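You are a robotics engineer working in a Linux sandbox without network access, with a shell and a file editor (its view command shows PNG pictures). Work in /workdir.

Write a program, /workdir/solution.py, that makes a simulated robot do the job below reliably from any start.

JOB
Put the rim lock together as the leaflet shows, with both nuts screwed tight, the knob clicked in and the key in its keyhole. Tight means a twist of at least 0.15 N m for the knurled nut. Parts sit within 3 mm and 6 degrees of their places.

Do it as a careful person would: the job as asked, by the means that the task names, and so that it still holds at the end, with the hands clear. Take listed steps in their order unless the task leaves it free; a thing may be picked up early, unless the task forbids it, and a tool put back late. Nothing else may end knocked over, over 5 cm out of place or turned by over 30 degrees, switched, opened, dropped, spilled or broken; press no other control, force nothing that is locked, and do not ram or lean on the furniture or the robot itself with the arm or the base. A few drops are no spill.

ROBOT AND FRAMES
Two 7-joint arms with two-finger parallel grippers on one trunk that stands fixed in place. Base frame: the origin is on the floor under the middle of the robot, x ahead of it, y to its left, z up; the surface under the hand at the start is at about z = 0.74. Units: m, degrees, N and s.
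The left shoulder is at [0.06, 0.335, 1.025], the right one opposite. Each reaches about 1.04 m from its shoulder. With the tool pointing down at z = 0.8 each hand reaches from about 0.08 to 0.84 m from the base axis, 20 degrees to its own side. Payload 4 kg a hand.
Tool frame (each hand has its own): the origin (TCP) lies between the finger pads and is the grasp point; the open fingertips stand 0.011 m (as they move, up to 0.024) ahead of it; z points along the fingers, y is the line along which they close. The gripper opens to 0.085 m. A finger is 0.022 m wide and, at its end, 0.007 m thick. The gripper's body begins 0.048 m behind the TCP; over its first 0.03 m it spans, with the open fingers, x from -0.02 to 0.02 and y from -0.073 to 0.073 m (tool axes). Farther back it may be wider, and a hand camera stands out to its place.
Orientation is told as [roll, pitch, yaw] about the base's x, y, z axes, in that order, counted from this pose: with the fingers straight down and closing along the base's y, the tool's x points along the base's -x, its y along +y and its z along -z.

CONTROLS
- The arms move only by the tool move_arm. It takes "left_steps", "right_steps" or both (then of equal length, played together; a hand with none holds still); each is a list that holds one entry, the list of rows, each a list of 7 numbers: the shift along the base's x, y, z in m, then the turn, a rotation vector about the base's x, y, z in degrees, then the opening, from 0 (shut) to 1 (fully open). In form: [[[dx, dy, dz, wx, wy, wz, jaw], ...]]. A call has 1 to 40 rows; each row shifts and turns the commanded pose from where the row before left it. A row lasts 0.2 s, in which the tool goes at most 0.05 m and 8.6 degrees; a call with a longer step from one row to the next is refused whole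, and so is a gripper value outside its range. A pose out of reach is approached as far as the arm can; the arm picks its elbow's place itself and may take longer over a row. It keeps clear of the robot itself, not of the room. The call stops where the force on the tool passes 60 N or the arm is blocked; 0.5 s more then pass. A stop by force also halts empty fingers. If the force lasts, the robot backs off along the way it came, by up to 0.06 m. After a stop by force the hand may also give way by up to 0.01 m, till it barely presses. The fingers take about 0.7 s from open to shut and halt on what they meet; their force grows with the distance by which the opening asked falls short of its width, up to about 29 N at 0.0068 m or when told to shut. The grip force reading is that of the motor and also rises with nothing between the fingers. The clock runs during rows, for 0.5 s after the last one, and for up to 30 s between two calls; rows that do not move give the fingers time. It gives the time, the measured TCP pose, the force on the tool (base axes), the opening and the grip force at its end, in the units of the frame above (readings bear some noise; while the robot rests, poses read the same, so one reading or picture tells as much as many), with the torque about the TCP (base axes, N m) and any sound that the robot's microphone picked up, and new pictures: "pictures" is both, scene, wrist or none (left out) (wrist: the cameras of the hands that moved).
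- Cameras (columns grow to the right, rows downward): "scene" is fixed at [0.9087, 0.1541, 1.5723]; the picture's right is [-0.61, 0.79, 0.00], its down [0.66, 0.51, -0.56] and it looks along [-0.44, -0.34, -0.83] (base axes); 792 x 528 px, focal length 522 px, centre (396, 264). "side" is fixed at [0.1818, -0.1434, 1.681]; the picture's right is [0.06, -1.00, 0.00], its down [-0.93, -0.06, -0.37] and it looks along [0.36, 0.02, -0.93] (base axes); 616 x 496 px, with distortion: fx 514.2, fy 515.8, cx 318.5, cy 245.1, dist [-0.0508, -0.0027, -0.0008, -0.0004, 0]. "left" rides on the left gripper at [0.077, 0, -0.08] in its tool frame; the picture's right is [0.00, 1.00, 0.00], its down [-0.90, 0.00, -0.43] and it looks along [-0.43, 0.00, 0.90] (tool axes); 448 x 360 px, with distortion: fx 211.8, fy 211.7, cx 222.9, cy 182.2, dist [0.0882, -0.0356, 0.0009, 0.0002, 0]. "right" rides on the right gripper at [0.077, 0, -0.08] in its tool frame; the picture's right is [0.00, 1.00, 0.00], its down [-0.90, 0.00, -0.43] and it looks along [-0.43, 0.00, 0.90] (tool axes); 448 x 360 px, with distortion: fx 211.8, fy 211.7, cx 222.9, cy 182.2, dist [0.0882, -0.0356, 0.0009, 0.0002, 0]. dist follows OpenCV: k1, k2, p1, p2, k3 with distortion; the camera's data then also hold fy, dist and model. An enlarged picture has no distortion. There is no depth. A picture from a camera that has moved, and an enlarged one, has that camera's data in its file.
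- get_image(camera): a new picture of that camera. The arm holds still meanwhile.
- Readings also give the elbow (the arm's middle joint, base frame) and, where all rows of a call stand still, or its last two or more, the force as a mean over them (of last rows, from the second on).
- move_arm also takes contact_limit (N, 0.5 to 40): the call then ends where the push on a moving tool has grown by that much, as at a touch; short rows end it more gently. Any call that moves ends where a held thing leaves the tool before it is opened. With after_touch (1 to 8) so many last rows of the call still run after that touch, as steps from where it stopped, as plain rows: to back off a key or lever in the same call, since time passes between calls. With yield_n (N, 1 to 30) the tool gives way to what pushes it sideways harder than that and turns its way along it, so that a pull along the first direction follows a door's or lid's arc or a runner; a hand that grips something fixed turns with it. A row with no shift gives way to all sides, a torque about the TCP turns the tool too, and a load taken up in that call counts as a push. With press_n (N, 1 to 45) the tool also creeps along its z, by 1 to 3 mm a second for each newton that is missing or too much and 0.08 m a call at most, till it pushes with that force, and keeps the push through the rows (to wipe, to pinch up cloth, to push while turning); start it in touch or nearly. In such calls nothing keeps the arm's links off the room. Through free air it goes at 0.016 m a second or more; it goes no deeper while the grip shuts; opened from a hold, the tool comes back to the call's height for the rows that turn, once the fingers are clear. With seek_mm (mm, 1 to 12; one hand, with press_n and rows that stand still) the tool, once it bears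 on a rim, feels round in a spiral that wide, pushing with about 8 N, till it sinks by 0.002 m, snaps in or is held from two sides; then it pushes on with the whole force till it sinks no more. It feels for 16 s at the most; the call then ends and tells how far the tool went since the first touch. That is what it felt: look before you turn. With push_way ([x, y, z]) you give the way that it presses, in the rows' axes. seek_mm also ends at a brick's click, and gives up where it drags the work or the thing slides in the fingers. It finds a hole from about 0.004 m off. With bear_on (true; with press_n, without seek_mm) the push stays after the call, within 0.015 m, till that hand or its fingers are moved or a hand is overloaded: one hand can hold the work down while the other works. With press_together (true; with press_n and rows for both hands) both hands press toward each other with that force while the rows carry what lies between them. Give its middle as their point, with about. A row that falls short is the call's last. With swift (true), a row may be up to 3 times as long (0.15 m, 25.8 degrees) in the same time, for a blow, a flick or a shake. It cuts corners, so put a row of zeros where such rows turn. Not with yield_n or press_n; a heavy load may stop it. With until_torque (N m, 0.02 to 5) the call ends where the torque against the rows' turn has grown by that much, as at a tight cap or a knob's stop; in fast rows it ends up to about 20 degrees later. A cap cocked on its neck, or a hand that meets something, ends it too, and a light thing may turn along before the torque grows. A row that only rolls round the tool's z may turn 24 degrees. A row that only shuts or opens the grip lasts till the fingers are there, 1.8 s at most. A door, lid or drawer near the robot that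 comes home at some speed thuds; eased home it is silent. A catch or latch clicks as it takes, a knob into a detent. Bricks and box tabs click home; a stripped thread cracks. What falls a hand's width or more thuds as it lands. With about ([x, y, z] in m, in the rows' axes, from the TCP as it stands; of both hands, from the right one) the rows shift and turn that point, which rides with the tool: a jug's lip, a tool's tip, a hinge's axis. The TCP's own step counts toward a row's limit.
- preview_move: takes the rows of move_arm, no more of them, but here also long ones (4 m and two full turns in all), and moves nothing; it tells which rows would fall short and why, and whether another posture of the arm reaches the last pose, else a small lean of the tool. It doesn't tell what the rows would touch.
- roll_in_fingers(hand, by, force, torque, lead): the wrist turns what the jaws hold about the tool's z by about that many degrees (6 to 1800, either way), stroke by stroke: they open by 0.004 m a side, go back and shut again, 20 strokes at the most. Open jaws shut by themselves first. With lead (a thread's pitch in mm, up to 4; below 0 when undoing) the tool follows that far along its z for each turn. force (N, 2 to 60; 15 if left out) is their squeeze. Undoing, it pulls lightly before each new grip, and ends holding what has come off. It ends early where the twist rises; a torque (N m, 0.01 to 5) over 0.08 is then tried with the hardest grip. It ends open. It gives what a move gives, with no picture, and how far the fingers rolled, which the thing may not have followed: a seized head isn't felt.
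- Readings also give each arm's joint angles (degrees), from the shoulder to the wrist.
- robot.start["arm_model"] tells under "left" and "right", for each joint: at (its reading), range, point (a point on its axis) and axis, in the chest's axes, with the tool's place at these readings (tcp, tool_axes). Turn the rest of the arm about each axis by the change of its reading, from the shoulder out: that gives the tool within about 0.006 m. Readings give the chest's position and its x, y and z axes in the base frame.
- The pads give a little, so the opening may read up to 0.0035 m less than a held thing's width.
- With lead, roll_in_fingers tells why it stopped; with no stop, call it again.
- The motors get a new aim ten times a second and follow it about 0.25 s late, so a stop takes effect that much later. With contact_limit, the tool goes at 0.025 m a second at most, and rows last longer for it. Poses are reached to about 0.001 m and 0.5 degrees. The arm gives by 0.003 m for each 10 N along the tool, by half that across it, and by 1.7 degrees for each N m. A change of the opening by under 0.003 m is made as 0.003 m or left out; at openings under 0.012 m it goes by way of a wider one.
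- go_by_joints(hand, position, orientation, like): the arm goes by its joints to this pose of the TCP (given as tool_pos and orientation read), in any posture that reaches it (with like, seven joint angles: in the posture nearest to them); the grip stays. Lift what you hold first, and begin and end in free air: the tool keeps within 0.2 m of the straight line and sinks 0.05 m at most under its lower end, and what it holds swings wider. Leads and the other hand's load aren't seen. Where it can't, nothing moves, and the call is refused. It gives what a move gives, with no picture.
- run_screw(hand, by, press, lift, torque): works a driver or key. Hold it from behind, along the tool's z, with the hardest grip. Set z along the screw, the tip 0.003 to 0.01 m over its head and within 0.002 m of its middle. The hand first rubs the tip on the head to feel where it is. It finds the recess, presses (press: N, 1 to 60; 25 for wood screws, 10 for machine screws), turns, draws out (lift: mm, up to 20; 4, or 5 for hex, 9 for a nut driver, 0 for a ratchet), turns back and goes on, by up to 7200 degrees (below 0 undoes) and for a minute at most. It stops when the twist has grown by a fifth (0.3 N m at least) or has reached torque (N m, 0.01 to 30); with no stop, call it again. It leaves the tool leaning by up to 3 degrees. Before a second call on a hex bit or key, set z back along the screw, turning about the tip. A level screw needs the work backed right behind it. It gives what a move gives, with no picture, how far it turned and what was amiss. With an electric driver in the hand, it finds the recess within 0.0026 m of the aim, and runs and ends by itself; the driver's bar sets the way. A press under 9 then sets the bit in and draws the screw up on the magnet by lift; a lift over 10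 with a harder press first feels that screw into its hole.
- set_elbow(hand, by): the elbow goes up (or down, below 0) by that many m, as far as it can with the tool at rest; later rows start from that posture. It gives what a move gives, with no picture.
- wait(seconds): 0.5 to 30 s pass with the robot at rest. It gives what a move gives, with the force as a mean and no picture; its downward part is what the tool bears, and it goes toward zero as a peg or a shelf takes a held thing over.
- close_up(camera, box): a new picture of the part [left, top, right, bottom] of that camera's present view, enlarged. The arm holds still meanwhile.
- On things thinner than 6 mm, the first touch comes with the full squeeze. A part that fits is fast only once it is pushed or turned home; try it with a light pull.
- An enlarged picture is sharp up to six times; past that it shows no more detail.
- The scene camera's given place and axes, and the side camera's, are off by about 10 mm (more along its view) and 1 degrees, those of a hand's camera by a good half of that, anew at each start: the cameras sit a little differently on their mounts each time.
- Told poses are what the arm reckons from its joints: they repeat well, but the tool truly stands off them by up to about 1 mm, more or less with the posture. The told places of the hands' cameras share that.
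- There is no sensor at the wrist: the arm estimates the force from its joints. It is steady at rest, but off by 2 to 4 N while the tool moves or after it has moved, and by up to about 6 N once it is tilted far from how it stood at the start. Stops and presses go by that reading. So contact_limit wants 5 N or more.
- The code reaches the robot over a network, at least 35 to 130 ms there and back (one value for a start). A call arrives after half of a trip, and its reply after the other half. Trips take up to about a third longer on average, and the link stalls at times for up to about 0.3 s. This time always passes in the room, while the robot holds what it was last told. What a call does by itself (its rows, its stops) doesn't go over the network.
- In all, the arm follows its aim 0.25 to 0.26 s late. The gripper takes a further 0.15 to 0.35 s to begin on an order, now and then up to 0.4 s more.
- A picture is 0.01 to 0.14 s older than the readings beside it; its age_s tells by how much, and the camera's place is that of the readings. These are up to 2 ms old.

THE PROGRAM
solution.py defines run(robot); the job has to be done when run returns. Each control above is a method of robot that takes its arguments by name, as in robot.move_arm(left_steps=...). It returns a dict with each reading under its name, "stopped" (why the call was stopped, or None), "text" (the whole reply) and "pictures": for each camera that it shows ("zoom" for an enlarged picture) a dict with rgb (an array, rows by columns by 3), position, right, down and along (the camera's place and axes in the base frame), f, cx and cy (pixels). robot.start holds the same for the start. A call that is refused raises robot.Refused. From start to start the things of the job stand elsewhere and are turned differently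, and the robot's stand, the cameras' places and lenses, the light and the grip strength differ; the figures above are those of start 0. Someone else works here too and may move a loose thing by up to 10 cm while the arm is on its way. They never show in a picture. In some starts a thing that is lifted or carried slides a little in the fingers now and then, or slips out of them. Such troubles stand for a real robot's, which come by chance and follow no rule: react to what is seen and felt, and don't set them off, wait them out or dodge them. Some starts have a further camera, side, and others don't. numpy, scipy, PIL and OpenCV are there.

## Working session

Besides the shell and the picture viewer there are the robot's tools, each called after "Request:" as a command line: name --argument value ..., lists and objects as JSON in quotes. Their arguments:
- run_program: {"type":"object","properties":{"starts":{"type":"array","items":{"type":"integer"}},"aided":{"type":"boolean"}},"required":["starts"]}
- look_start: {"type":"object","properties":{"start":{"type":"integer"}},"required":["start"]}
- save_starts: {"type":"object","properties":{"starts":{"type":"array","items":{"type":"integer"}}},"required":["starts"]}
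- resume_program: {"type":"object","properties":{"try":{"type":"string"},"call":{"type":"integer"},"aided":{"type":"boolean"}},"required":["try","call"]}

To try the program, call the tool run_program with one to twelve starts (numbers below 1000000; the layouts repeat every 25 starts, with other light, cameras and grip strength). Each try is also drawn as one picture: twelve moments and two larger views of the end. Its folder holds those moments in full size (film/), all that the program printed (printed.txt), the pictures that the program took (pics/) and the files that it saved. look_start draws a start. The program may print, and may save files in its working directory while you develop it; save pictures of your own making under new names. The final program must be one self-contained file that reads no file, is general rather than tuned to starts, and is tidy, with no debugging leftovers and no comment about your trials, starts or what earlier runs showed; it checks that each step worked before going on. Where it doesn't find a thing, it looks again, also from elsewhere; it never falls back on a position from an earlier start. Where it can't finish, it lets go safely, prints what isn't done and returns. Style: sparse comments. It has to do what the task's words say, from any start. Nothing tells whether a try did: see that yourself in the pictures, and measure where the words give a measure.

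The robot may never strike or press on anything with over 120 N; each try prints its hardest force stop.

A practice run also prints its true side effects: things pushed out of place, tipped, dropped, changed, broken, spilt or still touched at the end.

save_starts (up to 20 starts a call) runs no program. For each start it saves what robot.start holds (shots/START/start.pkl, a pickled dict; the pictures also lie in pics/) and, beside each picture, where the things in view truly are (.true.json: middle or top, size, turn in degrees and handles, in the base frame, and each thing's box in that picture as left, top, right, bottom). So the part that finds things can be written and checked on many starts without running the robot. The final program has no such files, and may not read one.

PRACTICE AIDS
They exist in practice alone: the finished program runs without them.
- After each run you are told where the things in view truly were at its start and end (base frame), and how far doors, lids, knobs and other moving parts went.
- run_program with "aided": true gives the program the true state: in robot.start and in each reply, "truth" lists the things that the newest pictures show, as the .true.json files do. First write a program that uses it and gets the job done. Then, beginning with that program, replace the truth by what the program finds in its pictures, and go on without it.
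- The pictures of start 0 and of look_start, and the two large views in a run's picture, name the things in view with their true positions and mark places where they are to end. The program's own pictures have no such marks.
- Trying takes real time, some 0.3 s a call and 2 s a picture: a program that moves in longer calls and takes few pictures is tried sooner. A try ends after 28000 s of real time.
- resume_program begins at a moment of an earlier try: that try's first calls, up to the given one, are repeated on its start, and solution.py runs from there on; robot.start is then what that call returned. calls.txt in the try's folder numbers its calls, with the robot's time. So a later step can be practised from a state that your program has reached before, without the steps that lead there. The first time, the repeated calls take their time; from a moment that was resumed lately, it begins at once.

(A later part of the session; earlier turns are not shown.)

```bash
cd /workdir; cat src/d_fit.py src/e_find.py src/f_arm.py
```

```text
# Pictures, and fitting models to the edges in them.

def sample(image, u, v):
    return cv2.remap(image, u.astype(np.float32), v.astype(np.float32), cv2.INTER_LINEAR)


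def tensor(image):
    gx, gy = (cv2.Scharr(image, cv2.CV_32F, *d, scale=1 / 32) for d in ((1, 0), (0, 1)))
    return np.dstack([(gx * gx).sum(2), (gx * gy).sum(2), (gy * gy).sum(2)])


def across(J, nx, ny):
    """Strength of the edge with this normal, less that of a crossing one."""
    normal = J[..., 0] * nx * nx + 2 * J[..., 1] * nx * ny + J[..., 2] * ny * ny
    other = J[..., 0] + J[..., 2] - normal
    return np.maximum(np.sqrt(np.maximum(normal, 0)) - np.sqrt(np.maximum(other, 0)), 0)


def join(tiles):
    """One picture from overlapping ones that were taken from the same place."""
    if len(tiles) == 1:
        return tiles[0]
    f = np.mean([t['f'] for t in tiles])
    size = np.array(tiles[0]['rgb'].shape[1::-1])
    corners = np.array([(np.array([[0, 0], size - 1]) - [t['cx'], t['cy']]) * f / t['f'] for t in tiles])
    lo, hi = corners[:, 0].min(0), corners[:, 1].max(0)
    u, v = np.meshgrid(*[np.minimum(np.arange(n), np.arange(n)[::-1]) + 0.1 for n in size])
    feather = (np.minimum(u, 20) * np.minimum(v, 20))[..., None]
    total = 0
    for t in tiles:
        k = f / t['f']
        warp = np.array([[k, 0, -k * t['cx'] - lo[0]], [0, k, -k * t['cy'] - lo[1]]])
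        total += cv2.warpAffine(np.dstack([t['rgb'] * feather, feather]).astype(np.float32), warp,
                                tuple((hi - lo).astype(int)))
    covered = total[..., 3] > 0.005
    nearest = ndimage.distance_transform_edt(~covered, return_distances=False, return_indices=True)
    total = total[tuple(nearest)]
    return dict(rgb=np.rint(total[..., :3] / total[..., 3:]).astype(np.uint8), f=f, cx=-lo[0], cy=-lo[1])


class View:
    """An undistorted picture from a hand's camera; the fingers hide part of it."""

    def __init__(self, picture, tool, camera, width):
        self.T, self.tool, self.hiding = tool @ camera, tool, [(hand_shape(round(width)), tool)]
        self.f, self.c = picture['f'], np.array([picture['cx'], picture['cy']])
        self.width = width  # dev
        self.rgb = np.asarray(picture['rgb'])
        self.size = np.array(self.rgb.shape[1::-1])
        self.smooth = cv2.GaussianBlur(np.sqrt(self.rgb.astype(np.float32) + 10), (0, 0), 0.8)
        self.J = tensor(self.smooth)
        self.grain = max(0.03, np.percentile(np.sqrt(self.J[..., 0] + self.J[..., 2]), 35))

    @property
    def eye(self):
        return self.T[:3, 3]

    def project(self, points):
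        c = apply(inv(self.T), points)
        return self.f * c[..., :2] / np.maximum(c[..., 2:], 1e-3) + self.c, c[..., 2]

    def rays(self, uv):
        return np.c_[(uv - self.c) / self.f, np.ones(len(uv))] @ self.T[:3, :3].T

    def inside(self, uv, margin=2):
        return ((uv > margin) & (uv < self.size - 1 - margin)).all(-1)

    def trace(self, model, T, others, reach, most):
        """Edge strength along the normals of the model's visible edge points."""
        k = model.outline(apply(inv(T), self.eye))
        k = k[self.inside(self.project(apply(T, model.points[k]))[0])][:2 * most]
        points = apply(T, model.points[k])
        seen = in_sight([(model, T), *others, *self.hiding], self.eye, points)
        k, points = k[seen][:most], points[seen][:most]
        if len(k) < 8:
            return None
        uv, depth = self.project(points)
        n = unit(self.project(points + 1e-4 * model.tangent[k] @ T[:3, :3].T)[0] - uv)[:, ::-1] * [1, -1]
        scale = self.f / np.median(depth)
        half = int(np.clip(reach * scale, 4, 70))
        s = np.arange(-half, half + 1)
        J = sample(self.J, uv[:, :1] + s * n[:, :1], uv[:, 1:] + s * n[:, 1:])
        strength = across(J, n[:, :1], n[:, 1:])
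        # How far a point's picture moves along its normal when the point moves.
        push = np.c_[n * self.f, -(n * (uv - self.c)).sum(1)] / depth[:, None] @ self.T[:3, :3].T
        return Trace(k, points, push, strength, half, scale, self.grain, n)


class Trace:
    def __init__(self, index, points, push, strength, half, scale, grain, normals):
        self.index = index  # dev
        self.points, self.push, self.half, self.scale, self.normals = points, push, half, scale, normals
        a, b, c = strength[:, :-2], strength[:, 1:-1], strength[:, 2:]
        peak = (b >= a) & (b > c)
        self.offset = np.arange(1 - half, half) + np.where(peak, (a - c) / np.minimum(2 * (a - 2 * b + c), -1e-9), 0)
        self.weight = peak * b ** 2 / (b ** 2 + (2 * grain) ** 2) * (0.75 + 0.25 * np.minimum(b / (12 * grain), 1))
        self.tolerance = max(0.8, 0.2 * MM * scale)

    def match(self, shift, width):
        w = self.weight * np.exp(-0.5 * ((self.offset - shift[:, None]) / width) ** 2)
        best = np.arange(len(w)), w.argmax(1)
        return self.offset[best], w[best]

    def support(self, shifts, width):
        """Mean edge evidence for many candidate shifts of the points."""
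        r = int(2 * width + 1)
        bell = np.exp(-0.5 * (np.arange(-r, r + 1) / width) ** 2)
        padded = np.pad(self.weight, ((0, 0), (2 * r, 2 * r)))
        n = self.weight.shape[1] + 2 * r
        field = np.max([padded[:, i:i + n] * g for i, g in enumerate(bell)], 0)
        column = np.clip(np.rint(shifts + self.half - 1 + r), 0, n - 1).astype(int)
        return field[np.arange(len(field)), column].mean(1)

    def score(self, shift):
        """The share of points on edges, in the direction where that is least."""
        w = self.match(shift, 1.3 * self.tolerance)[1]
        facing = (self.normals @ circle(0, 0, 1, 16)[:8].T) ** 4
        return (w @ facing / (facing.sum(0) + 2)).min() / 2 + w.mean() / 2

    def jacobian(self, frame, centre):
        return np.c_[self.push @ frame, np.cross(self.points - centre, self.push) @ frame]


def search(traces, jacobians, spread, play, rng):
    """Random search for the small motion that puts most edge points on edges."""
    best, cov = np.zeros(len(spread)), np.diag(spread ** 2)
    for _ in range(4):
        x = best + rng.standard_normal((500, len(spread))) @ np.linalg.cholesky(cov).T
        x[0] = best
        score = -0.004 * ((x / spread) ** 2).sum(1)
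        for t, J in zip(traces, jacobians):
            width = max(t.tolerance, 0.8 * play * t.scale, 0.3 * np.sqrt(((J @ cov) * J).sum(1).mean()))
            score += t.support(x @ J.T, width) / len(traces)
        top = x[np.argsort(-score)[:20]]
        best, cov = top[0], 0.7 * np.cov(top.T) + 0.06 * cov
    return best


def solve(traces, jacobians, x, prior, bias, widths):
    for width in widths:
        H, g = np.diag(1 / prior ** 2), -bias / prior ** 2
        for t, J in zip(traces, jacobians):
            offset, w = t.match(J @ x, width * t.tolerance)
            w = w * min(1, 60 / len(w)) / t.tolerance ** 2
            H, g = H + J.T @ (J * w[:, None]), g + J.T @ (w * offset)
        x = np.linalg.solve(H, g)
    return x


def fit(model, T, views, spread, others=(), held=False, rounds=3, most=260, play=0.5):
    """Refines a pose; spread is how far off it may be (mm and degrees). A held pose is in tool axes.

    Returns the pose and the share of its edge points that lie on edges. Each of several views may itself be
    out of place by play.
    """
    spread = np.array(spread, float) * np.repeat([MM, np.pi / 180], 3)
    play = play * MM if len(views) > 1 else 1e-6
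    prior = np.r_[spread, np.full(3 * len(views), play)]
    total, score, rng = np.zeros(len(prior)), 0, np.random.default_rng(0)
    for i in range(rounds):
        reach = 2.5 * (spread[:3].max() + model.radius * spread[3:].max() / 2) / (1 + 2 * i) + play
        traces, jacobians = [], []
        for view, own in zip(views, np.arange(6, len(prior)).reshape(-1, 3)):
            frame = view.tool if held else pose(total[own])
            t = view.trace(model, frame @ T, others, reach, most)
            if t:
                J = np.zeros((len(t.points), len(prior)))
                J[:, :6], J[:, own] = t.jacobian(frame[:3, :3], apply(frame @ T, model.centre)), t.push
                traces.append(t)
                jacobians.append(J)
        if not traces:
            return T, 0
        x = np.zeros(len(prior))
        if i < rounds - 1:
            x[:6] = search(traces, [J[:, :6] for J in jacobians], spread / (1 + 3 * i), play * (i == 0), rng)
        x = solve(traces, jacobians, x, prior, total, (2.5, 1.8, 1.3, 1.3))
        total += x
        centre = pose(apply(T, model.centre))
        T = centre @ twist(x[:6]) @ inv(centre) @ T
        score = np.average([t.score(J @ x) for t, J in zip(traces, jacobians)], weights=[len(J) for J in jacobians])
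    return T, score


def likeliest(fits):
    return max(fits, key=lambda f: f[1])


def leaning(model, T):
    """The pose tipped to four sides."""
    middle, level = pose(apply(T, model.centre)), turn(UP, heading(T))
    return [middle @ pose(R=turn(axis, a)) @ inv(middle) @ T for axis in level.T[:2] for a in (-18, 18)]


def hue(model, T, views):
    """Near one if the model's brass and blued faces have their colours in the pictures, less if not."""
    right = []
    for view in views:
        uv = view.project(apply(T, 0.9 * model.points[:150] + 0.1 * model.centre))[0]
        uv = uv[view.inside(uv)]
        if len(uv):
            colours = cast([(model, T)], view.eye, view.rays(uv))[1]
            r, _, b = sample(view.rgb, uv[:, :1], uv[:, 1:])[:, 0].T.astype(float)
            right += [*((r > 1.7 * b) | (r > 190))[colours == BRASS], *(b > 1.1 * r)[colours == BLUE]]
    return min(1, 0.4 + 1.5 * np.mean(right)) if right else 1


# Finding things: outlines as seen from above are slid over the edges of several views.

BINS, LEVEL = 8, 4 * MM


def bin_of(direction):
    return np.arctan2(direction[:, 1], direction[:, 0]) / np.pi * BINS % BINS


@functools.lru_cache(12)
def edges_of(view):
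    """Rays through the edge pixels, the bench-plane direction of each edge, and its weight."""
    xx, xy, yy = view.J.transpose(2, 0, 1)
    normal = 0.5 * np.arctan2(2 * xy, xx - yy)
    nx, ny = np.cos(normal), np.sin(normal)
    strength = across(view.J, nx, ny)
    u, v = np.meshgrid(*map(np.arange, view.size))
    ridge = (strength >= sample(strength, u + nx, v + ny)) & (strength > sample(strength, u - nx, v - ny))
    ridge &= (strength > 2 * view.grain) & view.inside(np.dstack([u, v]), 3)
    uv = np.c_[u[ridge], v[ridge]]
    rays, beside = (r / -r[:, 2:] for r in (view.rays(uv), view.rays(uv + np.c_[-ny[ridge], nx[ridge]])))
    return uv, rays, beside - rays, 1 / (1 + (4 * view.grain / strength[ridge]) ** 2)


def fresh_edges(view, known, blinds):
    """The edges that the known things do not account for, and that the blinds do not cover."""
    edges = edges_of(view)
    mask = np.zeros(view.size[::-1], np.uint8)
    for model, T in known:
        points = apply(T, model.points[model.outline(apply(inv(T), view.eye))])
        points = points[view.inside(view.project(points)[0])]
        u, v = np.rint(view.project(points[in_sight(known, view.eye, points)])[0]).astype(int).T
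        mask[v, u] = 1
    reach = int(1.1 * MM * view.f / (view.eye[2] - BENCH) + 0.5)
    mask = cv2.dilate(mask, cv2.getStructuringElement(cv2.MORPH_ELLIPSE, (2 * reach + 1,) * 2))
    keep = (mask[edges[0][:, 1], edges[0][:, 0]] == 0) & np.isinf(cast(blinds, view.eye, edges[1])[0])
    return [e[keep] for e in edges[1:]]


@functools.cache
def template(model, rest, count):
    R = np.reshape(rest, (3, 3))
    eye = model.centre + 2 * R[2]
    k = model.outline(eye)
    k = k[np.abs(model.tangent[k] @ R[2]) < 0.9][:3 * count]
    k = k[in_sight([(model, np.eye(4))], eye, model.points[k])][:count]
    return (model.points[k] - model.centre) @ R.T, model.tangent[k] @ R.T


class Chart:
    def __init__(self, views, corners, cell, known=(), blinds=()):
        self.views, self.lo, self.cell = views, corners.min(0)[:2], cell
        self.edges = [fresh_edges(view, known, blinds) for view in views]
        self.shape = tuple(np.ceil((corners.max(0)[:2] - self.lo) / cell).astype(int))
        self.pad = int(0.11 / cell) + 40
        self.levels = {}
        self.grid = self.lo + np.moveaxis(np.indices(self.shape), 0, -1) * cell
        self.ground = Terrain(known, BENCH).height(self.grid) if known else np.full(self.shape, np.inf)

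    def level(self, n):
        """Per edge direction, how much more evidence each cell holds than its surroundings."""
        if n not in self.levels:
            total, cover = np.zeros((BINS, *self.shape), np.float32), np.zeros(self.shape, np.float32)
            grid = np.dstack([self.grid, np.full(self.shape, n * LEVEL)])
            for view, (rays, direction, weight) in zip(self.views, self.edges):
                cells = np.rint((view.eye[:2] + rays[:, :2] * (view.eye[2] - n * LEVEL) - self.lo) / self.cell)
                ok = ((cells >= 0) & (cells < self.shape)).all(1)
                (i, j), b, weight = cells[ok].astype(int).T, bin_of(direction[ok]), weight[ok]
                field = np.zeros_like(total)
                for near in (np.floor(b), np.floor(b) + 1):
                    np.maximum.at(field, (near.astype(int) % BINS, i, j), weight * np.minimum(2 - 2 * abs(b - near), 1))
                field = np.array([np.maximum(f, 0.6 * cv2.dilate(f, np.ones((3, 3)))) for f in field])
                total += field - cv2.blur(field.mean(0), (11, 11))
                cover += view.inside(view.project(grid)[0])
            field = (100 * total / np.maximum(cover, 1)).astype(np.int16)
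            self.levels[n] = np.pad(field, ((0, 0), (self.pad,) * 2, (self.pad,) * 2))
        return self.levels[n]

    def matches(self, model, R, floors, most, yaws=None, count=110):
        """The best places for a model that rests turned by R on a floor at one of these heights."""
        points, tangents = template(model, tuple(R.ravel()), count)
        if yaws is None:
            yaws = np.linspace(0, 360, int(np.clip(3 * model.radius / self.cell, 24, 120)), endpoint=False)
        depth = -((model.points - model.centre) @ R[2]).min()
        best, which = np.full(self.shape, -30000, np.int16), np.zeros(self.shape, int)
        options = list(itertools.product(floors, yaws))
        starts = {floor: np.where(self.ground < floor - 4 * MM, -10000, 0).astype(np.int16) for floor in floors}
        for index, (floor, yaw) in enumerate(options):
            spun = turn(UP, yaw)
            cells = np.rint((points @ spun.T)[:, :2] / self.cell).astype(int) + self.pad
            bins = np.rint(bin_of(tangents @ spun.T)).astype(int) % BINS
            score = starts[floor].copy()
            for (i, j), b, n in zip(cells, bins, np.rint((floor + depth + points[:, 2]) / LEVEL)):
                score += self.level(n)[b, i:i + self.shape[0], j:j + self.shape[1]]
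            which[score > best] = index
            best = np.maximum(best, score)
        peaks = np.argwhere(best == ndimage.maximum_filter(best, max(3, int(0.012 / self.cell))))
        found = []
        for cell in peaks[np.argsort(-best[tuple(peaks.T)])[:most]]:
            floor, yaw = options[which[tuple(cell)]]
            T = pose([*self.lo + cell * self.cell, floor + depth], turn(UP, yaw) @ R) @ pose(-model.centre)
            found.append((best[tuple(cell)] / 100 / len(points), T))
        return found


# The arms.

DOWNWARD = np.diag([-1., 1., -1.])
STROKE, REACH, TOUCH = 85.3, 0.729, 6


class Arm:
    def __init__(self, robot, side):
        self.robot, self.side, self.sign = robot, side, 1 if side == 'right' else -1
        start = robot.start
        model = start['arm_model'][side]
        chest = pose(start['chest position'], np.array(start['chest axes']).T)
        joints = apply(chest, [*model['point'], model['tcp']])
        self.shoulder = np.r_[joints[0, :2], joints[1, 2]]
        self.upper, self.fore, self.hand = np.linalg.norm(np.diff(joints[1::2], axis=0), axis=1)
        self.heard, self.held = '', None
        self.read(start)
        self.aim, self.jaw = self.T, 1
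        self.home = pose([0.33, -0.55 * self.sign, 1.08], turn(UP, 90 * self.sign) @ DOWNWARD)
        self.lens = start['pictures'][side]
        axes = Rotation.from_matrix(np.array([self.lens[k] for k in ('right', 'down', 'along')]).T)
        self.camera = inv(self.T) @ pose(self.lens['position'], axes.as_matrix())

    def read(self, reply):
        turned = Rotation.from_euler('xyz', reply[self.side + '_orientation'], degrees=True)
        self.T = pose(reply[self.side + '_tool_pos'], turned.as_matrix() @ DOWNWARD)
        self.width = reply[self.side + '_grip_width'] / MM
        self.force = np.array(reply[self.side + '_ft_force'])
        self.reply = reply  # dev
        self.heard += str(reply.get('heard') or '')
        return reply.get('stopped')

    @property
    def parked(self):
        return np.linalg.norm(self.T[:3, 3] - self.home[:3, 3]) < 0.02

    def wrist(self, T):
        return T[..., :3, 3] - self.hand * T[..., :3, 2] - self.shoulder

    def joints(self, T):
        """The elbow-up joint angles for one or many tool poses."""
        w = self.wrist(T)
        r, d = np.hypot(w[..., 0], w[..., 1]), np.linalg.norm(w, axis=-1)
        bend = np.arccos(np.clip((d ** 2 - self.upper ** 2 - self.fore ** 2) / (2 * self.upper * self.fore), -1, 1))
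        lift = np.arctan2(r, w[..., 2]) - np.arctan2(self.fore * np.sin(bend), self.upper + self.fore * np.cos(bend))
        azimuth = np.arctan2(w[..., 1], w[..., 0])
        M = Rotation.from_euler('ZY', np.stack([azimuth, lift + bend], -1)).inv().as_matrix() @ T[..., :3, :3]
        return np.degrees(np.stack([
            self.sign * azimuth, lift, 0 * lift, bend, -self.sign * np.arctan2(M[..., 1, 2], M[..., 0, 2]),
            np.arccos(np.clip(M[..., 2, 2], -1, 1)), -self.sign * np.arctan2(-M[..., 2, 1], M[..., 2, 0])], -1))

    def tool(self, q):
        def rotation(axes, *angles):
            return Rotation.from_euler(axes, np.stack(angles, -1), degrees=True).as_matrix()
        upper = rotation('ZY', self.sign * q[0], q[1])
        fore = rotation('ZY', self.sign * q[0], q[1] + q[3])
        R = fore @ rotation('ZYZ', -self.sign * q[4], q[5], 180 - self.sign * q[6])
        return pose(self.shoulder + self.upper * upper[:, 2] + self.fore * fore[:, 2] + self.hand * R[:, 2], R)

    def strain(self, T):
        """Zero for an easy posture, infinite for one out of reach."""
        q, d = np.abs(self.joints(T)), np.linalg.norm(self.wrist(T), axis=-1)
        able = ((d < REACH) & (q[..., 0] < 110) & (q[..., 3] < 138) & (q[..., 4] < 120) & (q[..., 5] > 12)
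                & (q[..., 5] < 112) & (q[..., 6] < 163))
        cost = (np.maximum(d - 0.67, 0) / 0.05) ** 2 + np.maximum(q[..., 6] - 135, 0) / 40 + (q[..., 4] / 90) ** 2
        return np.where(able, cost + np.maximum(28 - q[..., 5], 0) / 16, np.inf)

    def raised(self, T, by):
        """The pose lifted, and drawn in if the arm would fall short."""
        T = pose(UP * by) @ T
        w = self.wrist(T)
        spare = np.sqrt(max(REACH ** 2 - w[2] ** 2, 0)) - np.hypot(*w[:2]) - 1e-4
        return pose(min(spare, 0) * unit(w * [1, 1, 0])) @ T

    def rows(self, rows, **options):
        steps = {self.side + '_steps': [[[*map(float, row), float(self.jaw)] for row in rows]]}
        return self.read(self.robot.move_arm(**steps, pictures='none', **options))

    def move(self, T, step=20, **options):
        """Goes in a straight line, step mm a row; returns why it stopped early, if it did."""
        shift = T[:3, 3] - self.aim[:3, 3]
        spin = Rotation.from_matrix(T[:3, :3] @ self.aim[:3, :3].T).as_rotvec(degrees=True)
        n = int(np.ceil(max(np.linalg.norm(shift) / (step * MM), np.linalg.norm(spin) / 6, 1)))
        for first in range(0, n, 40):
            stopped = self.rows([np.r_[shift, spin] / n] * min(40, n - first), **options)
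            if stopped:
                LOG('   stopped:',stopped[:100],'F',self.force)  # dev
                along = unit(shift) * (unit(shift) @ (self.T - T)[:3, 3])
                self.aim = pose(along) @ T if "row's line" in stopped and np.linalg.norm(spin) < 0.1 else self.T
                return stopped
        self.aim = T
        return None

    def shift(self, by, step=20, **options):
        return self.move(pose(by) @ self.aim, step, **options)

    def feel(self, by, step=3):
        """Shifts until something is touched."""
        return self.shift(by, step, contact_limit=TOUCH)

    def trim(self, T, point):
        """The tool moves in steps of a millimetre; a slight lean takes up what that leaves at this point of it."""
        lever = self.T[:3, :3] @ point
        miss = (apply(T, point) - apply(self.T, point)) * [1, 1, 0]
        LOG('   trim',miss*1e3)  # dev
        if np.linalg.norm(miss) > 0.25 * MM:
            spin = np.cross(UP, miss) / min(lever[2], -0.02)
            spin *= min(1, np.radians(1.1) / np.linalg.norm(spin))
            self.move(pose(self.aim[:3, 3], Rotation.from_rotvec(spin).as_matrix() @ self.T[:3, :3]))

    def press(self, force, rows=10, **options):
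        """Bears down with this force."""
        stopped = self.rows([np.zeros(6)] * rows, press_n=force, push_way=[0, 0, -1], **options)
        LOG('   press',stopped,self.force,(self.T-self.aim)[:3,3]*1e3,[l for l in self.reply['text'].split('\n') if not l.startswith(('left','right','chest'))])  # dev
        self.aim = self.T
        return stopped

    def roll(self, by, torque):
        """Screws on what the fingers hold, or off if by is below zero; returns why it stopped."""
        stopped = self.read(self.robot.roll_in_fingers(hand=self.side, by=by, force=20, torque=torque,
                                                       lead=THREAD if by > 0 else -THREAD))
        LOG('   roll',by,stopped,self.T[:3,3]*1e3,self.width,self.force,[l for l in self.reply['text'].split('\n') if not l.startswith(('left','right','chest'))])  # dev
        self.aim = self.T
        return stopped or ''

    def swing_to(self, T):
        orientation = Rotation.from_matrix(T[:3, :3] @ DOWNWARD).as_euler('xyz', degrees=True)
        try:
            stopped = self.read(self.robot.go_by_joints(hand=self.side, position=T[:3, 3].tolist(),
                                                        orientation=orientation.tolist(), like=self.joints(T).tolist()))
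        except self.robot.Refused as why:
            LOG('   REFUSED',why)  # dev
            path = np.linspace(self.joints(self.aim), self.joints(T), 7)[1:-1]
            return next(filter(None, map(self.move, [*map(self.tool, path), T])), None)
        if stopped:LOG('   swing stopped:',stopped)  # dev
        self.aim = self.T if stopped else T
        return stopped

    def open(self, width):
        self.jaw = np.clip(width / STROKE, 0, 1)
        self.rows([np.zeros(6)])

    def vantages(self, target, distance, tilts, aside=0):
        """Reachable poses from which the camera sees target clear of the fingers, with their costs and sight lines."""
        grid = np.array(list(itertools.product(tilts, range(0, 360, 30), range(0, 360, 20), (5, 15), [aside])))
        grid = grid[(grid[:, 0] > 0) | (grid[:, 1] == 0)]
        sight = Rotation.from_euler('ZYZ', grid[:, [1, 0, 2]], degrees=True).as_matrix() @ DOWNWARD
        T = np.tile(np.eye(4), (len(sight), 1, 1))
        T[:, :3, :3] = sight @ Rotation.from_euler('yx', grid[:, 3:], degrees=True).as_matrix()
        T[:, :3, 3] = target - distance * sight[:, :, 2] - T[:, :3, :3] @ self.camera[:3, 3]
        cost = self.strain(T) + np.abs(self.joints(T) - self.joints(self.T)).max(1) / 150
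        ok = np.isfinite(cost)
        return T[ok], cost[ok], sight[ok, :, 2]

    def photo(self, points, zoom):
        """A view of these points, enlarged at least so much and joined from as many pictures as it takes."""
        lens = self.lens
        size = np.array(lens['rgb'].shape[1::-1])
        K = np.array([[lens['f'], 0, lens['cx']], [0, lens.get('fy', lens['f']), lens['cy']], [0, 0, 1]])
        seen = apply(inv(self.T @ self.camera), points)
        seen = np.clip(seen / np.maximum(seen[:, 2:], 0.01), -1.1, 1.1)
        uv = cv2.projectPoints(seen, np.zeros(3), np.zeros(3), K, np.array(lens.get('dist', np.zeros(5))))[0][:, 0]
        uv = np.clip(uv, 0, size)
        half = size / max(zoom, min(5, *0.99 * size / (np.ptp(uv, axis=0) + 1))) / 2
        spans = []
        for lo, hi, h, full in zip(uv.min(0), uv.max(0), half, size):
            n = max(1, int(np.ceil((hi - lo - 0.2 * h) / (1.8 * h))))
            spans.append(np.clip(np.linspace(lo + h, hi - h, n) if n > 1 else [(lo + hi) / 2], h, full - h))
        self.read(self.robot.wait(seconds=0.5))
        tiles = [self.robot.close_up(camera=self.side, box=np.r_[c - half, c + half].tolist())['pictures']['zoom']
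                 for c in itertools.product(*spans)]
        return View(join(tiles), self.T, self.camera, self.width)
```

```bash
cd /workdir; cat src/g_terrain.py src/h_parts.py src/i_bench.py
```

```text
# Keeping the hands off things.

class Terrain:
    """The height of everything on the bench, on a 1 mm grid; a margin widens the things by so many mm."""
    ORIGIN, SHAPE = np.array([0, -0.9]), (1300, 1800)

    def __init__(self, bodies, bench):
        top = np.full(self.SHAPE, bench, np.float32)
        faces = []
        for model, T in bodies:
            for f in model.faces:
                f = apply(T, f)
                faces += zip(f[..., 2].max(1), np.rint((f[..., :2] - self.ORIGIN)[..., ::-1] / MM).astype(np.int32))
        for z, outline in sorted(faces, key=lambda f: f[0]):
            cv2.fillPoly(top, [outline], z)
        self.tops = {0: top}

    def height(self, points, margin=9):
        if margin not in self.tops:
            grow = cv2.dilate if margin > 0 else cv2.erode
            self.tops[margin] = grow(self.tops[0], np.ones((2 * abs(margin) + 1,) * 2))
        cells = np.clip(np.rint((points[..., :2] - self.ORIGIN) / MM), 0, np.array(self.SHAPE) - 1).astype(int)
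        return self.tops[margin][cells[..., 0], cells[..., 1]]

    def gap(self, points, margin=9):
        return (points[:, 2] - self.height(points, margin)).min()

    def fall(self, points):
        """How far these points would fall to rest; less than zero if they are sunk in."""
        most = self.gap(points, -2)
        return most if most < 3 * MM else max(self.gap(points, 2), 0)

    def airy(self, T, points, gap=10 * MM):
        return self.gap(apply(T, points)) > gap

    def crowding(self, T, width):
        """Zero for a hand with room around its fingers, infinite for one that touches something."""
        fingers, body = hand_points(round(width))
        if self.gap(apply(T, body), 5) > 3 * MM:
            fingers = apply(T, fingers)
            for margin, cost in ((9, 0), (5, 0.2), (2, 0.7), (0, 2)):
                if self.gap(fingers, margin) > 0.3 * MM:
                    return cost + 0.7 * (not self.airy(T, body))
        return np.inf


# The parts, and the ways to take hold of them.

class Part:
    """goal: its place in the case. entry: the height above that at which it is lined up, in mm.

    sites: where to pinch it, as (point, width, line of closing or None for any across z, depths of the fingertips
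    under the point, cost). rests: the ways it can lie, as its upward direction, the right way first.
    twins: turns that change nothing at the goal. alikes: other poses that look nearly the same.
    drop: the height at which it is let go. proud: how far above its goal it may stop and yet be in.
    """

    def __init__(self, name, shape, goal, entry, sites, rests, twins=(np.eye(4),), alikes=(), rolls=False,
                 lead_in=0, drop=0, proud=4.5, steepest=55, peg=False):
        self.name, self.shape, self.goal, self.entry, self.sites = name, shape, goal, entry * MM, sites
        self.rests, self.twins, self.alikes, self.rolls = unit(np.array(rests, float)), twins, alikes, rolls
        self.lead_in, self.drop, self.proud = lead_in * MM, drop * MM, proud * MM
        self.steepest, self.peg = steepest, peg
        self.T, self.holder, self.placed, self.attempts, self.tried, self.misses = None, None, False, 0, [], []

    @property
    def centre(self):
        return apply(self.T, self.shape.centre)

    @property
    def points(self):
        return apply(self.T, self.shape.points[:800])

    def lying(self, rest):
        """The pose at rest on a floor at the origin, rolled no more than it has to be."""
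        if self.rolls:
            rest = turn(UP, np.degrees(np.arctan2(self.T[2, 1], self.T[2, 0]))) @ rest
        R = swing(unit(rest), UP)
        return pose(-R @ self.shape.centre * [1, 1, 0] - UP * (self.shape.points @ rest).min(), R)

    def grips(self, T, skews):
        """The holds on the part when it lies at T: tool poses in its frame, widths and costs.

        With each comes the pose from which the fingers shut; from a skew one, they turn the part as they do.
        """
        up = T[2, :3]
        upright = abs(up[2]) > 0.75
        floor = UP * np.sign(up[2]) if upright else up
        level = unit(np.cross(UP, up) + 1e-6 * Y)
        spins = range(0, 360, 15) if upright else [a + b for a in (0, 180) for b in (0, 5, -5, 11, -11, 19, -19, 28, -28)]
        pitches = np.radians(np.arange(0, 360, 9))[:, None]
        found = []
        for point, width, closing, depths, cost in self.sites:
            pivot = pose(np.array(point) * MM)
            skewed = [(pivot @ pose(R=turn(up, a)) @ inv(pivot), abs(a) / 10) for a in skews
                      if not (a and upright and closing is None)]
            for y in [turn(UP, a) @ level for a in spins] if closing is None else [closing, -closing]:
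                first = X if y[2] else UP
                zs = first * np.cos(pitches) + np.cross(y, first) * np.sin(pitches)
                for z in zs[(np.maximum(zs @ up, zs @ floor) < -0.55) & (abs(y @ up) < 0.5)]:
                    x = np.cross(y, z)
                    slope = abs(x @ floor) + 1e-6
                    for k, depth in enumerate(depths):
                        # A slanted finger holds the part near its lower corner.
                        aside = max(0, 11 - 0.4 * depth / slope) if slope > 0.08 else 0
                        past = (depth - (11 - aside) * slope) / -(z @ floor)
                        origin = point + (past - tip(width)) * z + aside * np.sign(x @ floor) * x
                        grip = pose(origin * MM, np.c_[x, y, z])
                        found += [(grip, S @ grip, width, cost + 0.4 * k + extra) for S, extra in skewed]
        if not found:
            raise Trouble(f'there is no way to grip the {self.name}')
        grips, approaches, widths, costs = map(np.array, zip(*found))
        for tried in self.tried:
            costs += 1.2 * np.exp(-np.linalg.norm(grips[:, :3, :3] - tried[:3, :3], axis=(1, 2)) ** 2 / 0.5)
        return grips, approaches, widths, costs

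    def pinch(self, grip, width):
        """The part's width between the pads, and how far inside their rim they touch it; in mm."""
        x, y, z = (apply(inv(grip), self.shape.points[:2500]) / MM).T
        inside = np.minimum(11 - np.abs(x), tip(width) - z)
        if inside.max() < 0 or z[np.abs(x) < 22].min() < -40:
            return 0, 0
        y, inside = y[inside > -0.7], inside[inside > -0.7]
        return 2 * np.abs(y).max(), min(inside[side > side.max() - 0.5].max() for side in (y, -y))


def kit():
    """The parts in the leaflet's order."""
    def spins(step):
        return [at(yaw=a) for a in range(0, 360, step)]

    def lever(name, colour, side, z, entry):
        sites = [((x, 0, 2), 19.8, Y, (3, 1.4), c) for x, c in ((22, 0), (14, 0.5))]
        sites.append(((13.5, 0, 2), 44.8, X, (1.4,), 2.2))
        return Part(name, lever_shape(colour, side), at(*PINS[0], z), entry, sites, [UP, -UP], drop=1.5, proud=4)

    def nut(post):
        sites = [((0, 0, 8.5), 25.2, None, (5, 3, 1), 0), ((0, 0, 17), 25.2, None, (10,), 1.5),
                 ((0, 0, 2), 14, None, (2.2,), 1), ((0, 0, -6.9), 14, None, (6,), 1)]
        return Part('knurled nut', nut_shape(), at(*post, 38), 11, sites, [UP, X, -UP], spins(30), rolls=True,
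                    proud=8.2, steepest=2.5, peg=True)

    screws = [at(0, 0, PITCH * a / 360, a) for a in range(-360, 361, 45) if a]
    flip = pose(R=turn(X, 180))
    return [
        Part('latch spring', spring_shape(), at(-53.8, 27.1, FLOOR + 5) @ pose(R=turn(Y, 90)), 6,
             [((0, 0, z), 10, None, (2.8, 1.8), abs(z) / 4) for z in (0, -7, 7, -16, 16)], [X, UP],
             [T @ F for T in spins(5) for F in (np.eye(4), flip)], screws, rolls=True, drop=4.4),
        Part('latch bolt', latch_shape(), at(25.5, 27.1, FLOOR), 10,
             [((x, 0, 5.2), 7.6, Y, (3.7, 1.7, -0.5), abs(x - 8) / 15) for x in (8, -4, 18, -18, -36)]
             + [((42, 0, 9), 17.5, Y, (6, 2), 3), ((8, 0, 5.2), 10.4, UP, (3, 1), 0), ((44, 0, 7), 14, UP, (7,), 3)],
             [UP, Y, -Y, -UP], lead_in=6),
        Part('follower', follower_shape(), at(*HUB, FLOOR - 2.7, 0.7), 15,
             [((0, 0, 12), 17.8, None, (6,), 0), ((0, 0, 18.5), 17.8, None, (6.5, 5.5, 4.4), 1.2),
              ((0, 0, 5), 17.8, X, (3,), 1)],
             [UP, (0.95, -0.32, 0), (-0.95, -0.32, 0), -UP], alikes=spins(90)[1:], peg=True),
        Part('dead bolt', dead_bolt_shape(), at(*PINS[0], FLOOR), 19,
             [((x, 0, 2.85), 19.6, Y, (1.7,), abs(x - 40) / 15) for x in (40, 30, 18, 0)]
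             + [((64, 0, 8), 21.6, Y, (6, 2, -1.5), 1.5), ((64, 0, 7), 14, UP, (7, 2), 0)],
             [UP, Y, -Y, (0.12, 0, -1)]),
        lever('brass lever', BRASS, 1, FLOOR + 5.8, 13), lever('blued lever', BLUE, -1, FLOOR + 9.8, 9),
        Part('lock cover', Model(cover_solids()), at(0, 0, RIM), 13,
             [((*HUB, 8), 26, turn(UP, a) @ X, (4.8,), abs(a) / 40) for a in range(-75, 91, 15)], [UP], steepest=20),
        nut(POSTS[0]), nut(POSTS[1]),
        Part('door knob', knob_shape(), at(*HUB, 20), 33,
             [((0, 0, 58.2), 44, None, (16, 11, 6), 0)] + [((0, 0, z), 10.7, None, (5, 3), 5) for z in (17, 11)],
             [(0.95, 0, 0.31), UP, -UP], spins(90), [at(yaw=a) for a in (-30, -15, 15, 30, 45)], rolls=True, proud=7,
             peg=True),
        Part('door key', key_shape(), at(*KEYHOLE, 12), 29,
             [((x, 0, 59.9), 4.3, Y, (9, 6, 1.5), abs(x) / 3) for x in (0, -6, 6)]
             + [((0, 0, z), 6, None, (2.8, 2), c) for z, c in ((29, 0), (12, 2))], [UP, Y, -Y], steepest=30)]


# Looking at the bench.

LOWEST = 48 * MM


class Bench:
    """What is known of the bench, and the arms that look at it."""

    def __init__(self, robot):
        self.arms = [Arm(robot, 'left'), Arm(robot, 'right')]
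        self.parts = kit()
        self.spring, self.latch, self.follower, *_, self.cover = self.parts[:7]
        self.nuts, (self.knob, self.key) = self.parts[7:9], self.parts[9:]
        self.case, self.case_shape, self.closed_shape = None, case_shape(), case_shape(closed=True)
        self.fixtures, self.blinds = [], []
        self.terrain = Terrain([], 0.93)

    def bodies(self, *but):
        return self.fixtures + [(p.shape, p.T) for p in self.parts if p not in but and p.T is not None]

    def loose(self, *but):
        return [p for p in self.parts if p not in but and p.T is not None and not p.placed]

    def near(self, part, reach=0.06):
        """The things that might hide some of this part."""
        return [(model, T) for model, T in self.bodies(part)
                if np.linalg.norm(apply(T, model.centre) - part.centre) < model.radius + part.shape.radius + reach]

    def map(self, *but):
        self.terrain = Terrain(self.bodies(*but) + self.blinds, BENCH)

    def park(self, arm):
        if not arm.parked:
            self.swing(arm, arm.home)

    def travel(self, arm, T, load=np.zeros((0, 3))):
        self.park(self.arms[arm is self.arms[0]])
        return self.swing(arm, T, load)

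    def swing(self, arm, T, load=np.zeros((0, 3))):
        """Up, across and down, no higher than it takes to clear everything."""
        points = np.concatenate([*hand_points(round(arm.width)), load])[::3]
        for level in np.arange(min(arm.aim[2, 3], T[2, 3]), 1.15, 0.008):
            a, b = (arm.raised(P, level - P[2, 3]) if level > P[2, 3] else P for P in (arm.aim, T))
            qa, qb = arm.joints(a), arm.joints(b)
            path = np.linspace(qa, qb, int(np.abs((qb - qa) * [4, 4, 0, 3, 2, 2, 1]).max() / 6) + 2)
            if all(self.terrain.airy(P, points, 12 * MM) and apply(P, points)[:, 2].min() > BENCH + LOWEST
                   for P in map(arm.tool, path)):
                break
        stopped = a is not arm.aim and arm.move(a)
        return stopped or arm.swing_to(b) or (b is not T and arm.move(T))

    def go_to_see(self, options, gap=15 * MM):
        """Takes the cheapest of these (cost, arm, pose) that has room."""
        for _, arm, T in sorted(options, key=lambda o: o[0]):
            if self.terrain.airy(T, np.concatenate(hand_points(round(arm.width))), gap):
                self.travel(arm, T)
                return arm
        raise Trouble('there is no room to look')

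    def overlook(self, target, height, half, zoom):
        """A view from above of the square around target."""
        options = []
        for arm in self.arms:
            poses, costs, lines = arm.vantages(target, height, (0, 10, 20, 30, 40))
            costs += np.degrees(np.arccos(np.minimum(-lines[:, 2], 1))) / 10
            options += [(cost, arm, T) for cost, T in zip(costs, poses)]
        return self.go_to_see(options).photo(target + ring(circle(0, 0, half), 0), zoom)

    def find_case(self):
        for x, y in (0.62, -0.04), (0.6, 0.2), (0.6, -0.28), (0.42, 0.1), (0.42, -0.15), (0.76, 0):
            target = np.array([x, y, BENCH])
            view = self.overlook(target, 0.42, 0.22, 2.5)
            matches = Chart([view], around(target, 0.25), 2 * MM).matches(
                self.case_shape, np.eye(3), BENCH + np.array([-0.012, 0, 0.012]), 3, count=220)
            T, score = likeliest(fit(self.case_shape, T @ at(yaw=yaw), [view], (3, 3, 5, 1, 1, 1.5))
                                 for _, T in matches for yaw in (0, 180))
            LOG('case',round(score,2),T[:3,3],heading(T))  # dev
            if score > 0.48:
                return T
        raise Trouble('the lock case was not found')

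    def sightings(self, arm):
        """The case's corners as this hand's camera sees them in unlike postures."""
        model, seen, turns = self.case_shape, [], []
        for distance, aside in ((0.34, 20), (0.21, -12), (0.34, -20), (0.21, 12), (0.3, 0)) * 2:
            poses, costs, _ = arm.vantages(apply(self.case, model.centre), distance, (0, 15, 30, 42), aside)
            if turns:
                costs -= 2 * np.min([(R.inv() * Rotation.from_matrix(poses[:, :3, :3])).magnitude()
                                     + 2 * np.linalg.norm(poses[:, :3, 2] - R.as_matrix()[:, 2], axis=1)
                                     for R in turns], 0)
            self.go_to_see([(cost, arm, T) for cost, T in zip(costs, poses)])
            turns.append(Rotation.from_matrix(arm.T[:3, :3]))
            view = arm.photo(around(apply(self.case, model.corners), 8 * MM), 2.6)
            (_, T), = Chart([view], around(self.case[:3, 3], 0.125), MM).matches(
                model, np.eye(3), self.case[2, 3] + np.arange(-12, 13, 4) * MM, 1,
                heading(self.case) + np.arange(-2, 3), 220)
            T, score = fit(model, T, [view], (1.5, 1.5, 3, 0.8, 0.8, 0.7), rounds=4, most=500)
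            LOG(' cal',arm.side,round(score,2),T[:3,3]*1e3,round(heading(T),2),round(lean(T),2))  # dev
            if score > 0.45:
                seen.append((arm, view.tool, apply(inv(view.T) @ T, model.corners)))
            if len(seen) == 5:
                return seen
        raise Trouble('the lock case could not be seen well enough')

    def calibrate(self):
        """Finds where the cameras truly sit on the hands, and with that where the case is."""
        seen = [s for arm in self.arms for s in self.sightings(arm)]

        def misfit(x):
            case, mounts = self.case @ twist(x[:6]), dict(zip(self.arms, x[6:].reshape(2, 6)))
            errors = [(case[2, 3] - BENCH) / (0.5 * MM), case[2, :2] / 0.001]
            errors += [m / [0.004, 0.004, 0.01, 0.01, 0.01, 0.01] for m in mounts.values()]
            for arm, tool, points in seen:
                error = apply(inv(tool @ arm.camera @ twist(mounts[arm])) @ case, self.case_shape.corners) - points
                error -= 0.6 * unit(points) * (error * unit(points)).sum(1, keepdims=True)
                errors.append(error.ravel() / (0.6 * MM))
            return np.hstack(errors)

        best = least_squares(misfit, np.zeros(18), loss='soft_l1', x_scale=1e-3)
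        self.case = self.case @ twist(best.x[:6])
        for arm, mount in zip(self.arms, best.x[6:].reshape(2, 6)):
            arm.camera = arm.camera @ twist(mount)
        LOG(' mounts',best.x[6:]*np.tile(np.repeat([1e3,57.3],3),2),best.fun[15:].reshape(10,-1).std(1),'case',self.case[:3,3]*1e3,heading(self.case),lean(self.case))  # dev

    def spot(self, u, v):
        return apply(self.case, np.array([u, v, 0]) * MM)

    def find_leaflet(self, views):
        model = leaflet_shape()
        for u in 0, -120, 120:
            views = views + [self.overlook(self.spot(u, 170), 0.37, 0.2, 3)]
            chart = Chart(views, np.array([self.spot(-380, 100), self.spot(380, 320)]), 3 * MM)
            (_, T), = chart.matches(model, np.eye(3), [BENCH + 3 * MM], 1, heading(self.case) + np.arange(-14, 15), 300)
            T, score = fit(model, T, views, (3, 3, 0.5, 0.3, 0.3, 0.7))
            LOG('leaflet',round(score,2),apply(inv(self.case),T[:3,3])*1e3,heading(inv(self.case)@T))  # dev
            if score > 0.33:
                return [(leaflet_room(), pose([*T[:2, 3], BENCH], turn(UP, heading(T))))]
        return [(leaflet_room(), self.case @ at(u, 125)) for u in (-100, 100)]

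    def sweep(self, wider=0):
        return [self.overlook(self.spot(u * (1 + wider / 12), v * (1 + wider / 12)), 0.37, 0.165, 4)
                for u, v in ((190, -150), (190, 60), (0, -150), (-190, -150), (-190, 60), (0, 60))]

    def get_bearings(self):
        for arm in self.arms:
            arm.swing_to(arm.home)
        self.case = self.find_case()
        self.terrain = Terrain([(Model([box(WOOD, -700, 700, -420, 500, 0, 85)], 50), self.case)]
                               + [(leaflet_room(), self.case @ at(u, 115)) for u in (-100, 100, 500)], BENCH)
        self.calibrate()
        views = self.sweep()
        self.blinds = self.find_leaflet([views[1], *views[4:]]) + [(surroundings(), self.case)]
        self.fixtures = [(self.case_shape, self.case)]
        for model, u in (lever_board_shape(), -175), (key_board_shape(), 165.3):
            T, score = fit(model, self.case @ at(u), views, (1.5, 1.5, 0.2, 0.1, 0.1, 0.5))
            LOG('board',round(score,2),untwist(inv(self.case)@T)*np.repeat([1e3,57.3],3))  # dev
            self.fixtures.append((model, T))
        levers, keys = (T for _, T in self.fixtures[1:])
        holders = {'brass lever': levers @ at(-28, -38, 17), 'blued lever': levers @ at(-28, 0, 17),
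                   'door key': keys @ at(25.7, 26, 7.6) @ pose(R=turn(Y, 4))}
        for part in self.parts:
            part.T = part.holder = holders.get(part.name)
        self.survey(views)

    def survey(self, views, region=None, wanted=None):
        """Checks the loose parts against these views, and searches them for those that are not where they were."""
        if region is None:
            region = np.array([self.spot(u, v) for u in (-340, 360) for v in (-290, 240)])
        for part in self.loose():
            showing = [v for v in views if v.inside(v.project(part.points)[0]).mean() > 0.9]
            if showing:
                T, score = fit(part.shape, part.T, showing, (1.5, 1.5, 0.7, 1, 1, 2), self.near(part))
                LOG(' check',part.name,round(score,2),(apply(T,part.shape.centre)-part.centre)*1e3)  # dev
                part.T = T if score > 0.33 else None
        for part in sorted(self.parts, key=lambda p: -p.shape.radius - 0.01 * (p in self.nuts)):
            if part.T is None:
                chart = Chart(views, region, 1.25 * MM, self.bodies(), self.blinds)
                T, score = self.search(part, chart, 4, 0.48)
                LOG(' found',part.name,round(score,2),*([apply(inv(self.case)@T,part.shape.centre)*1e3,'up',T[2,:3]] if score else []))  # dev
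                part.T = T if score > (0.22 if part is wanted else 0.36) else None
        for v in views:DUMP('survey',v,self)  # dev
        self.map()

    def search(self, part, chart, most, enough):
        """The pose in which the part best explains the chart's edges."""
        model, others = part.shape, self.bodies(part)
        ground = Terrain(others, BENCH)

        def judge(T, tilt=3):
            centre = apply(T, model.centre)
            near = [(m, P) for m, P in others if np.linalg.norm(apply(P, m.centre) - centre) < m.radius + 0.08]
            T, score = fit(model, T, chart.views, (1.5, 1.5, 1.5, tilt, tilt, 4), near, most=160)
            score *= all(np.linalg.norm(centre - p.centre) > 8 * MM for p in self.loose(part))
            score *= 0.7 ** sum(np.linalg.norm(centre - miss) < 8 * MM for miss in part.misses)
            score *= 0.8 ** (ground.fall(apply(T, model.points[:800])) > 5 * MM)
            return T, score * hue(model, T, chart.views)

        best = np.eye(4), -1
        for floors in (0, 8, 15), (22, 30, 38):
            for k, rest in enumerate(part.rests):
                matches = chart.matches(model, swing(rest, UP), BENCH + np.array(floors) * MM, most)
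                fits = [judge(T) for _, T in matches]
                first, _ = likeliest(fits)
                T, score = likeliest(fits + [judge(first @ A) for A in part.alikes])
                if 0.18 < score < enough:
                    T, score = likeliest([(T, score)] + [judge(L, 5) for L in leaning(model, T)])
                LOG('      ',floors[0],k,np.round([f[1] for f in fits],2),round(score,2))  # dev
                best = likeliest([best, (T, score * (0.87 if k or floors[0] else 1))])
                if best[1] > enough:
                    return best
        return best

    def close_looks(self, part, margin):
        """Two near views of the part from unlike directions."""
        views, others = [], self.near(part)
        samples = part.points[:40] + UP * MM
        for _ in range(2):
            options = []
            for arm in self.arms if not views else [arm]:
                poses, costs, lines = arm.vantages(part.centre, 0.16 + part.shape.radius, (0, 15, 28, 40))
                for line in np.unique(lines.round(6), axis=0):
                    same = np.abs(lines - line).max(1) < 1e-5
                    costs[same] += 4 * (1 - in_sight(others, part.centre - 0.2 * line, samples).mean())
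                if views:
                    costs += 5 * np.maximum(0.8 - np.linalg.norm(lines - unit(part.centre - views[0].eye), axis=1), 0)
                options += [(cost + 0.4 * arm.parked, arm, T) for cost, T in zip(costs, poses)]
            arm = self.go_to_see(options)
            views.append(arm.photo(around(part.points, margin), 3))
        return views

    def inspect(self, part):
        """Measures how the part lies; false if it is not where it was thought to be."""
        self.map()
        views, model, others = self.close_looks(part, 12 * MM), part.shape, self.near(part)
        ground = Terrain(self.bodies(part), BENCH)
        fits = [fit(model, T, views, (2, 2, 2, 5, 5, 5), others, rounds=4) for T in [part.T] + leaning(model, part.T)]
        T, score = likeliest(fits)
        if score < 0.6 or T[2, :3] @ part.rests[0] < 0.9 and not part.rolls:
            found, _ = self.search(part, Chart(views, around(part.points, 0.02), 0.8 * MM, others, self.blinds), 2, 0.65)
            T, score = likeliest([(T, score), fit(model, found, views, (1, 1, 1, 4, 4, 4), others)])
        T, score = likeliest([(T, score)] + [fit(model, T @ A, views, (1, 1, 1, 3, 3, 5), others) for A in part.alikes])
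        fall = ground.fall(apply(T, model.points[:800]))
        if abs(fall) < 6 * MM:
            settled, support = fit(model, pose(-UP * fall) @ T, views, (1, 1, 0.3, 1.5, 1.5, 1.5), others)
            T, score = (settled, support) if support > score - 0.06 else (T, score)
        score *= hue(model, T, views)
        LOG(' inspect',part.name,round(score,2),np.round([f[1] for f in fits],2),apply(inv(self.case)@T,model.centre)*1e3,'moved',(apply(T,model.centre)-part.centre)*1e3,'up',T[2,:3],'fall %.1f %.1f'%(fall*1e3,ground.fall(apply(T, model.points[:800]))*1e3))  # dev
        part.T = T
        for v in views:DUMP('inspect '+part.name,v,self)  # dev
        return score > 0.43

    def locate(self, part):
        """Looks where the part was last, then around there, then everywhere."""
        last = None if part.T is None else part.centre * [1, 1, 0] + UP * BENCH
        for attempt in range(5):
            if part.T is not None:
                guess = part.centre
                if self.inspect(part):
                    return self.map()
                part.misses.append(guess)
            part.T = None
            if attempt in (0, 2) and last is not None:
                shifts = np.array([[1], [-1]]) * (0.07 * X if attempt else 0.04 * Y)
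                self.survey([self.overlook(last + shift, 0.36, 0.17, 4) for shift in shifts], around(last, 0.18), part)
            elif attempt < 4:
                self.survey(self.sweep(attempt), wanted=part)
        raise Trouble(f'the {part.name} was not found')
```

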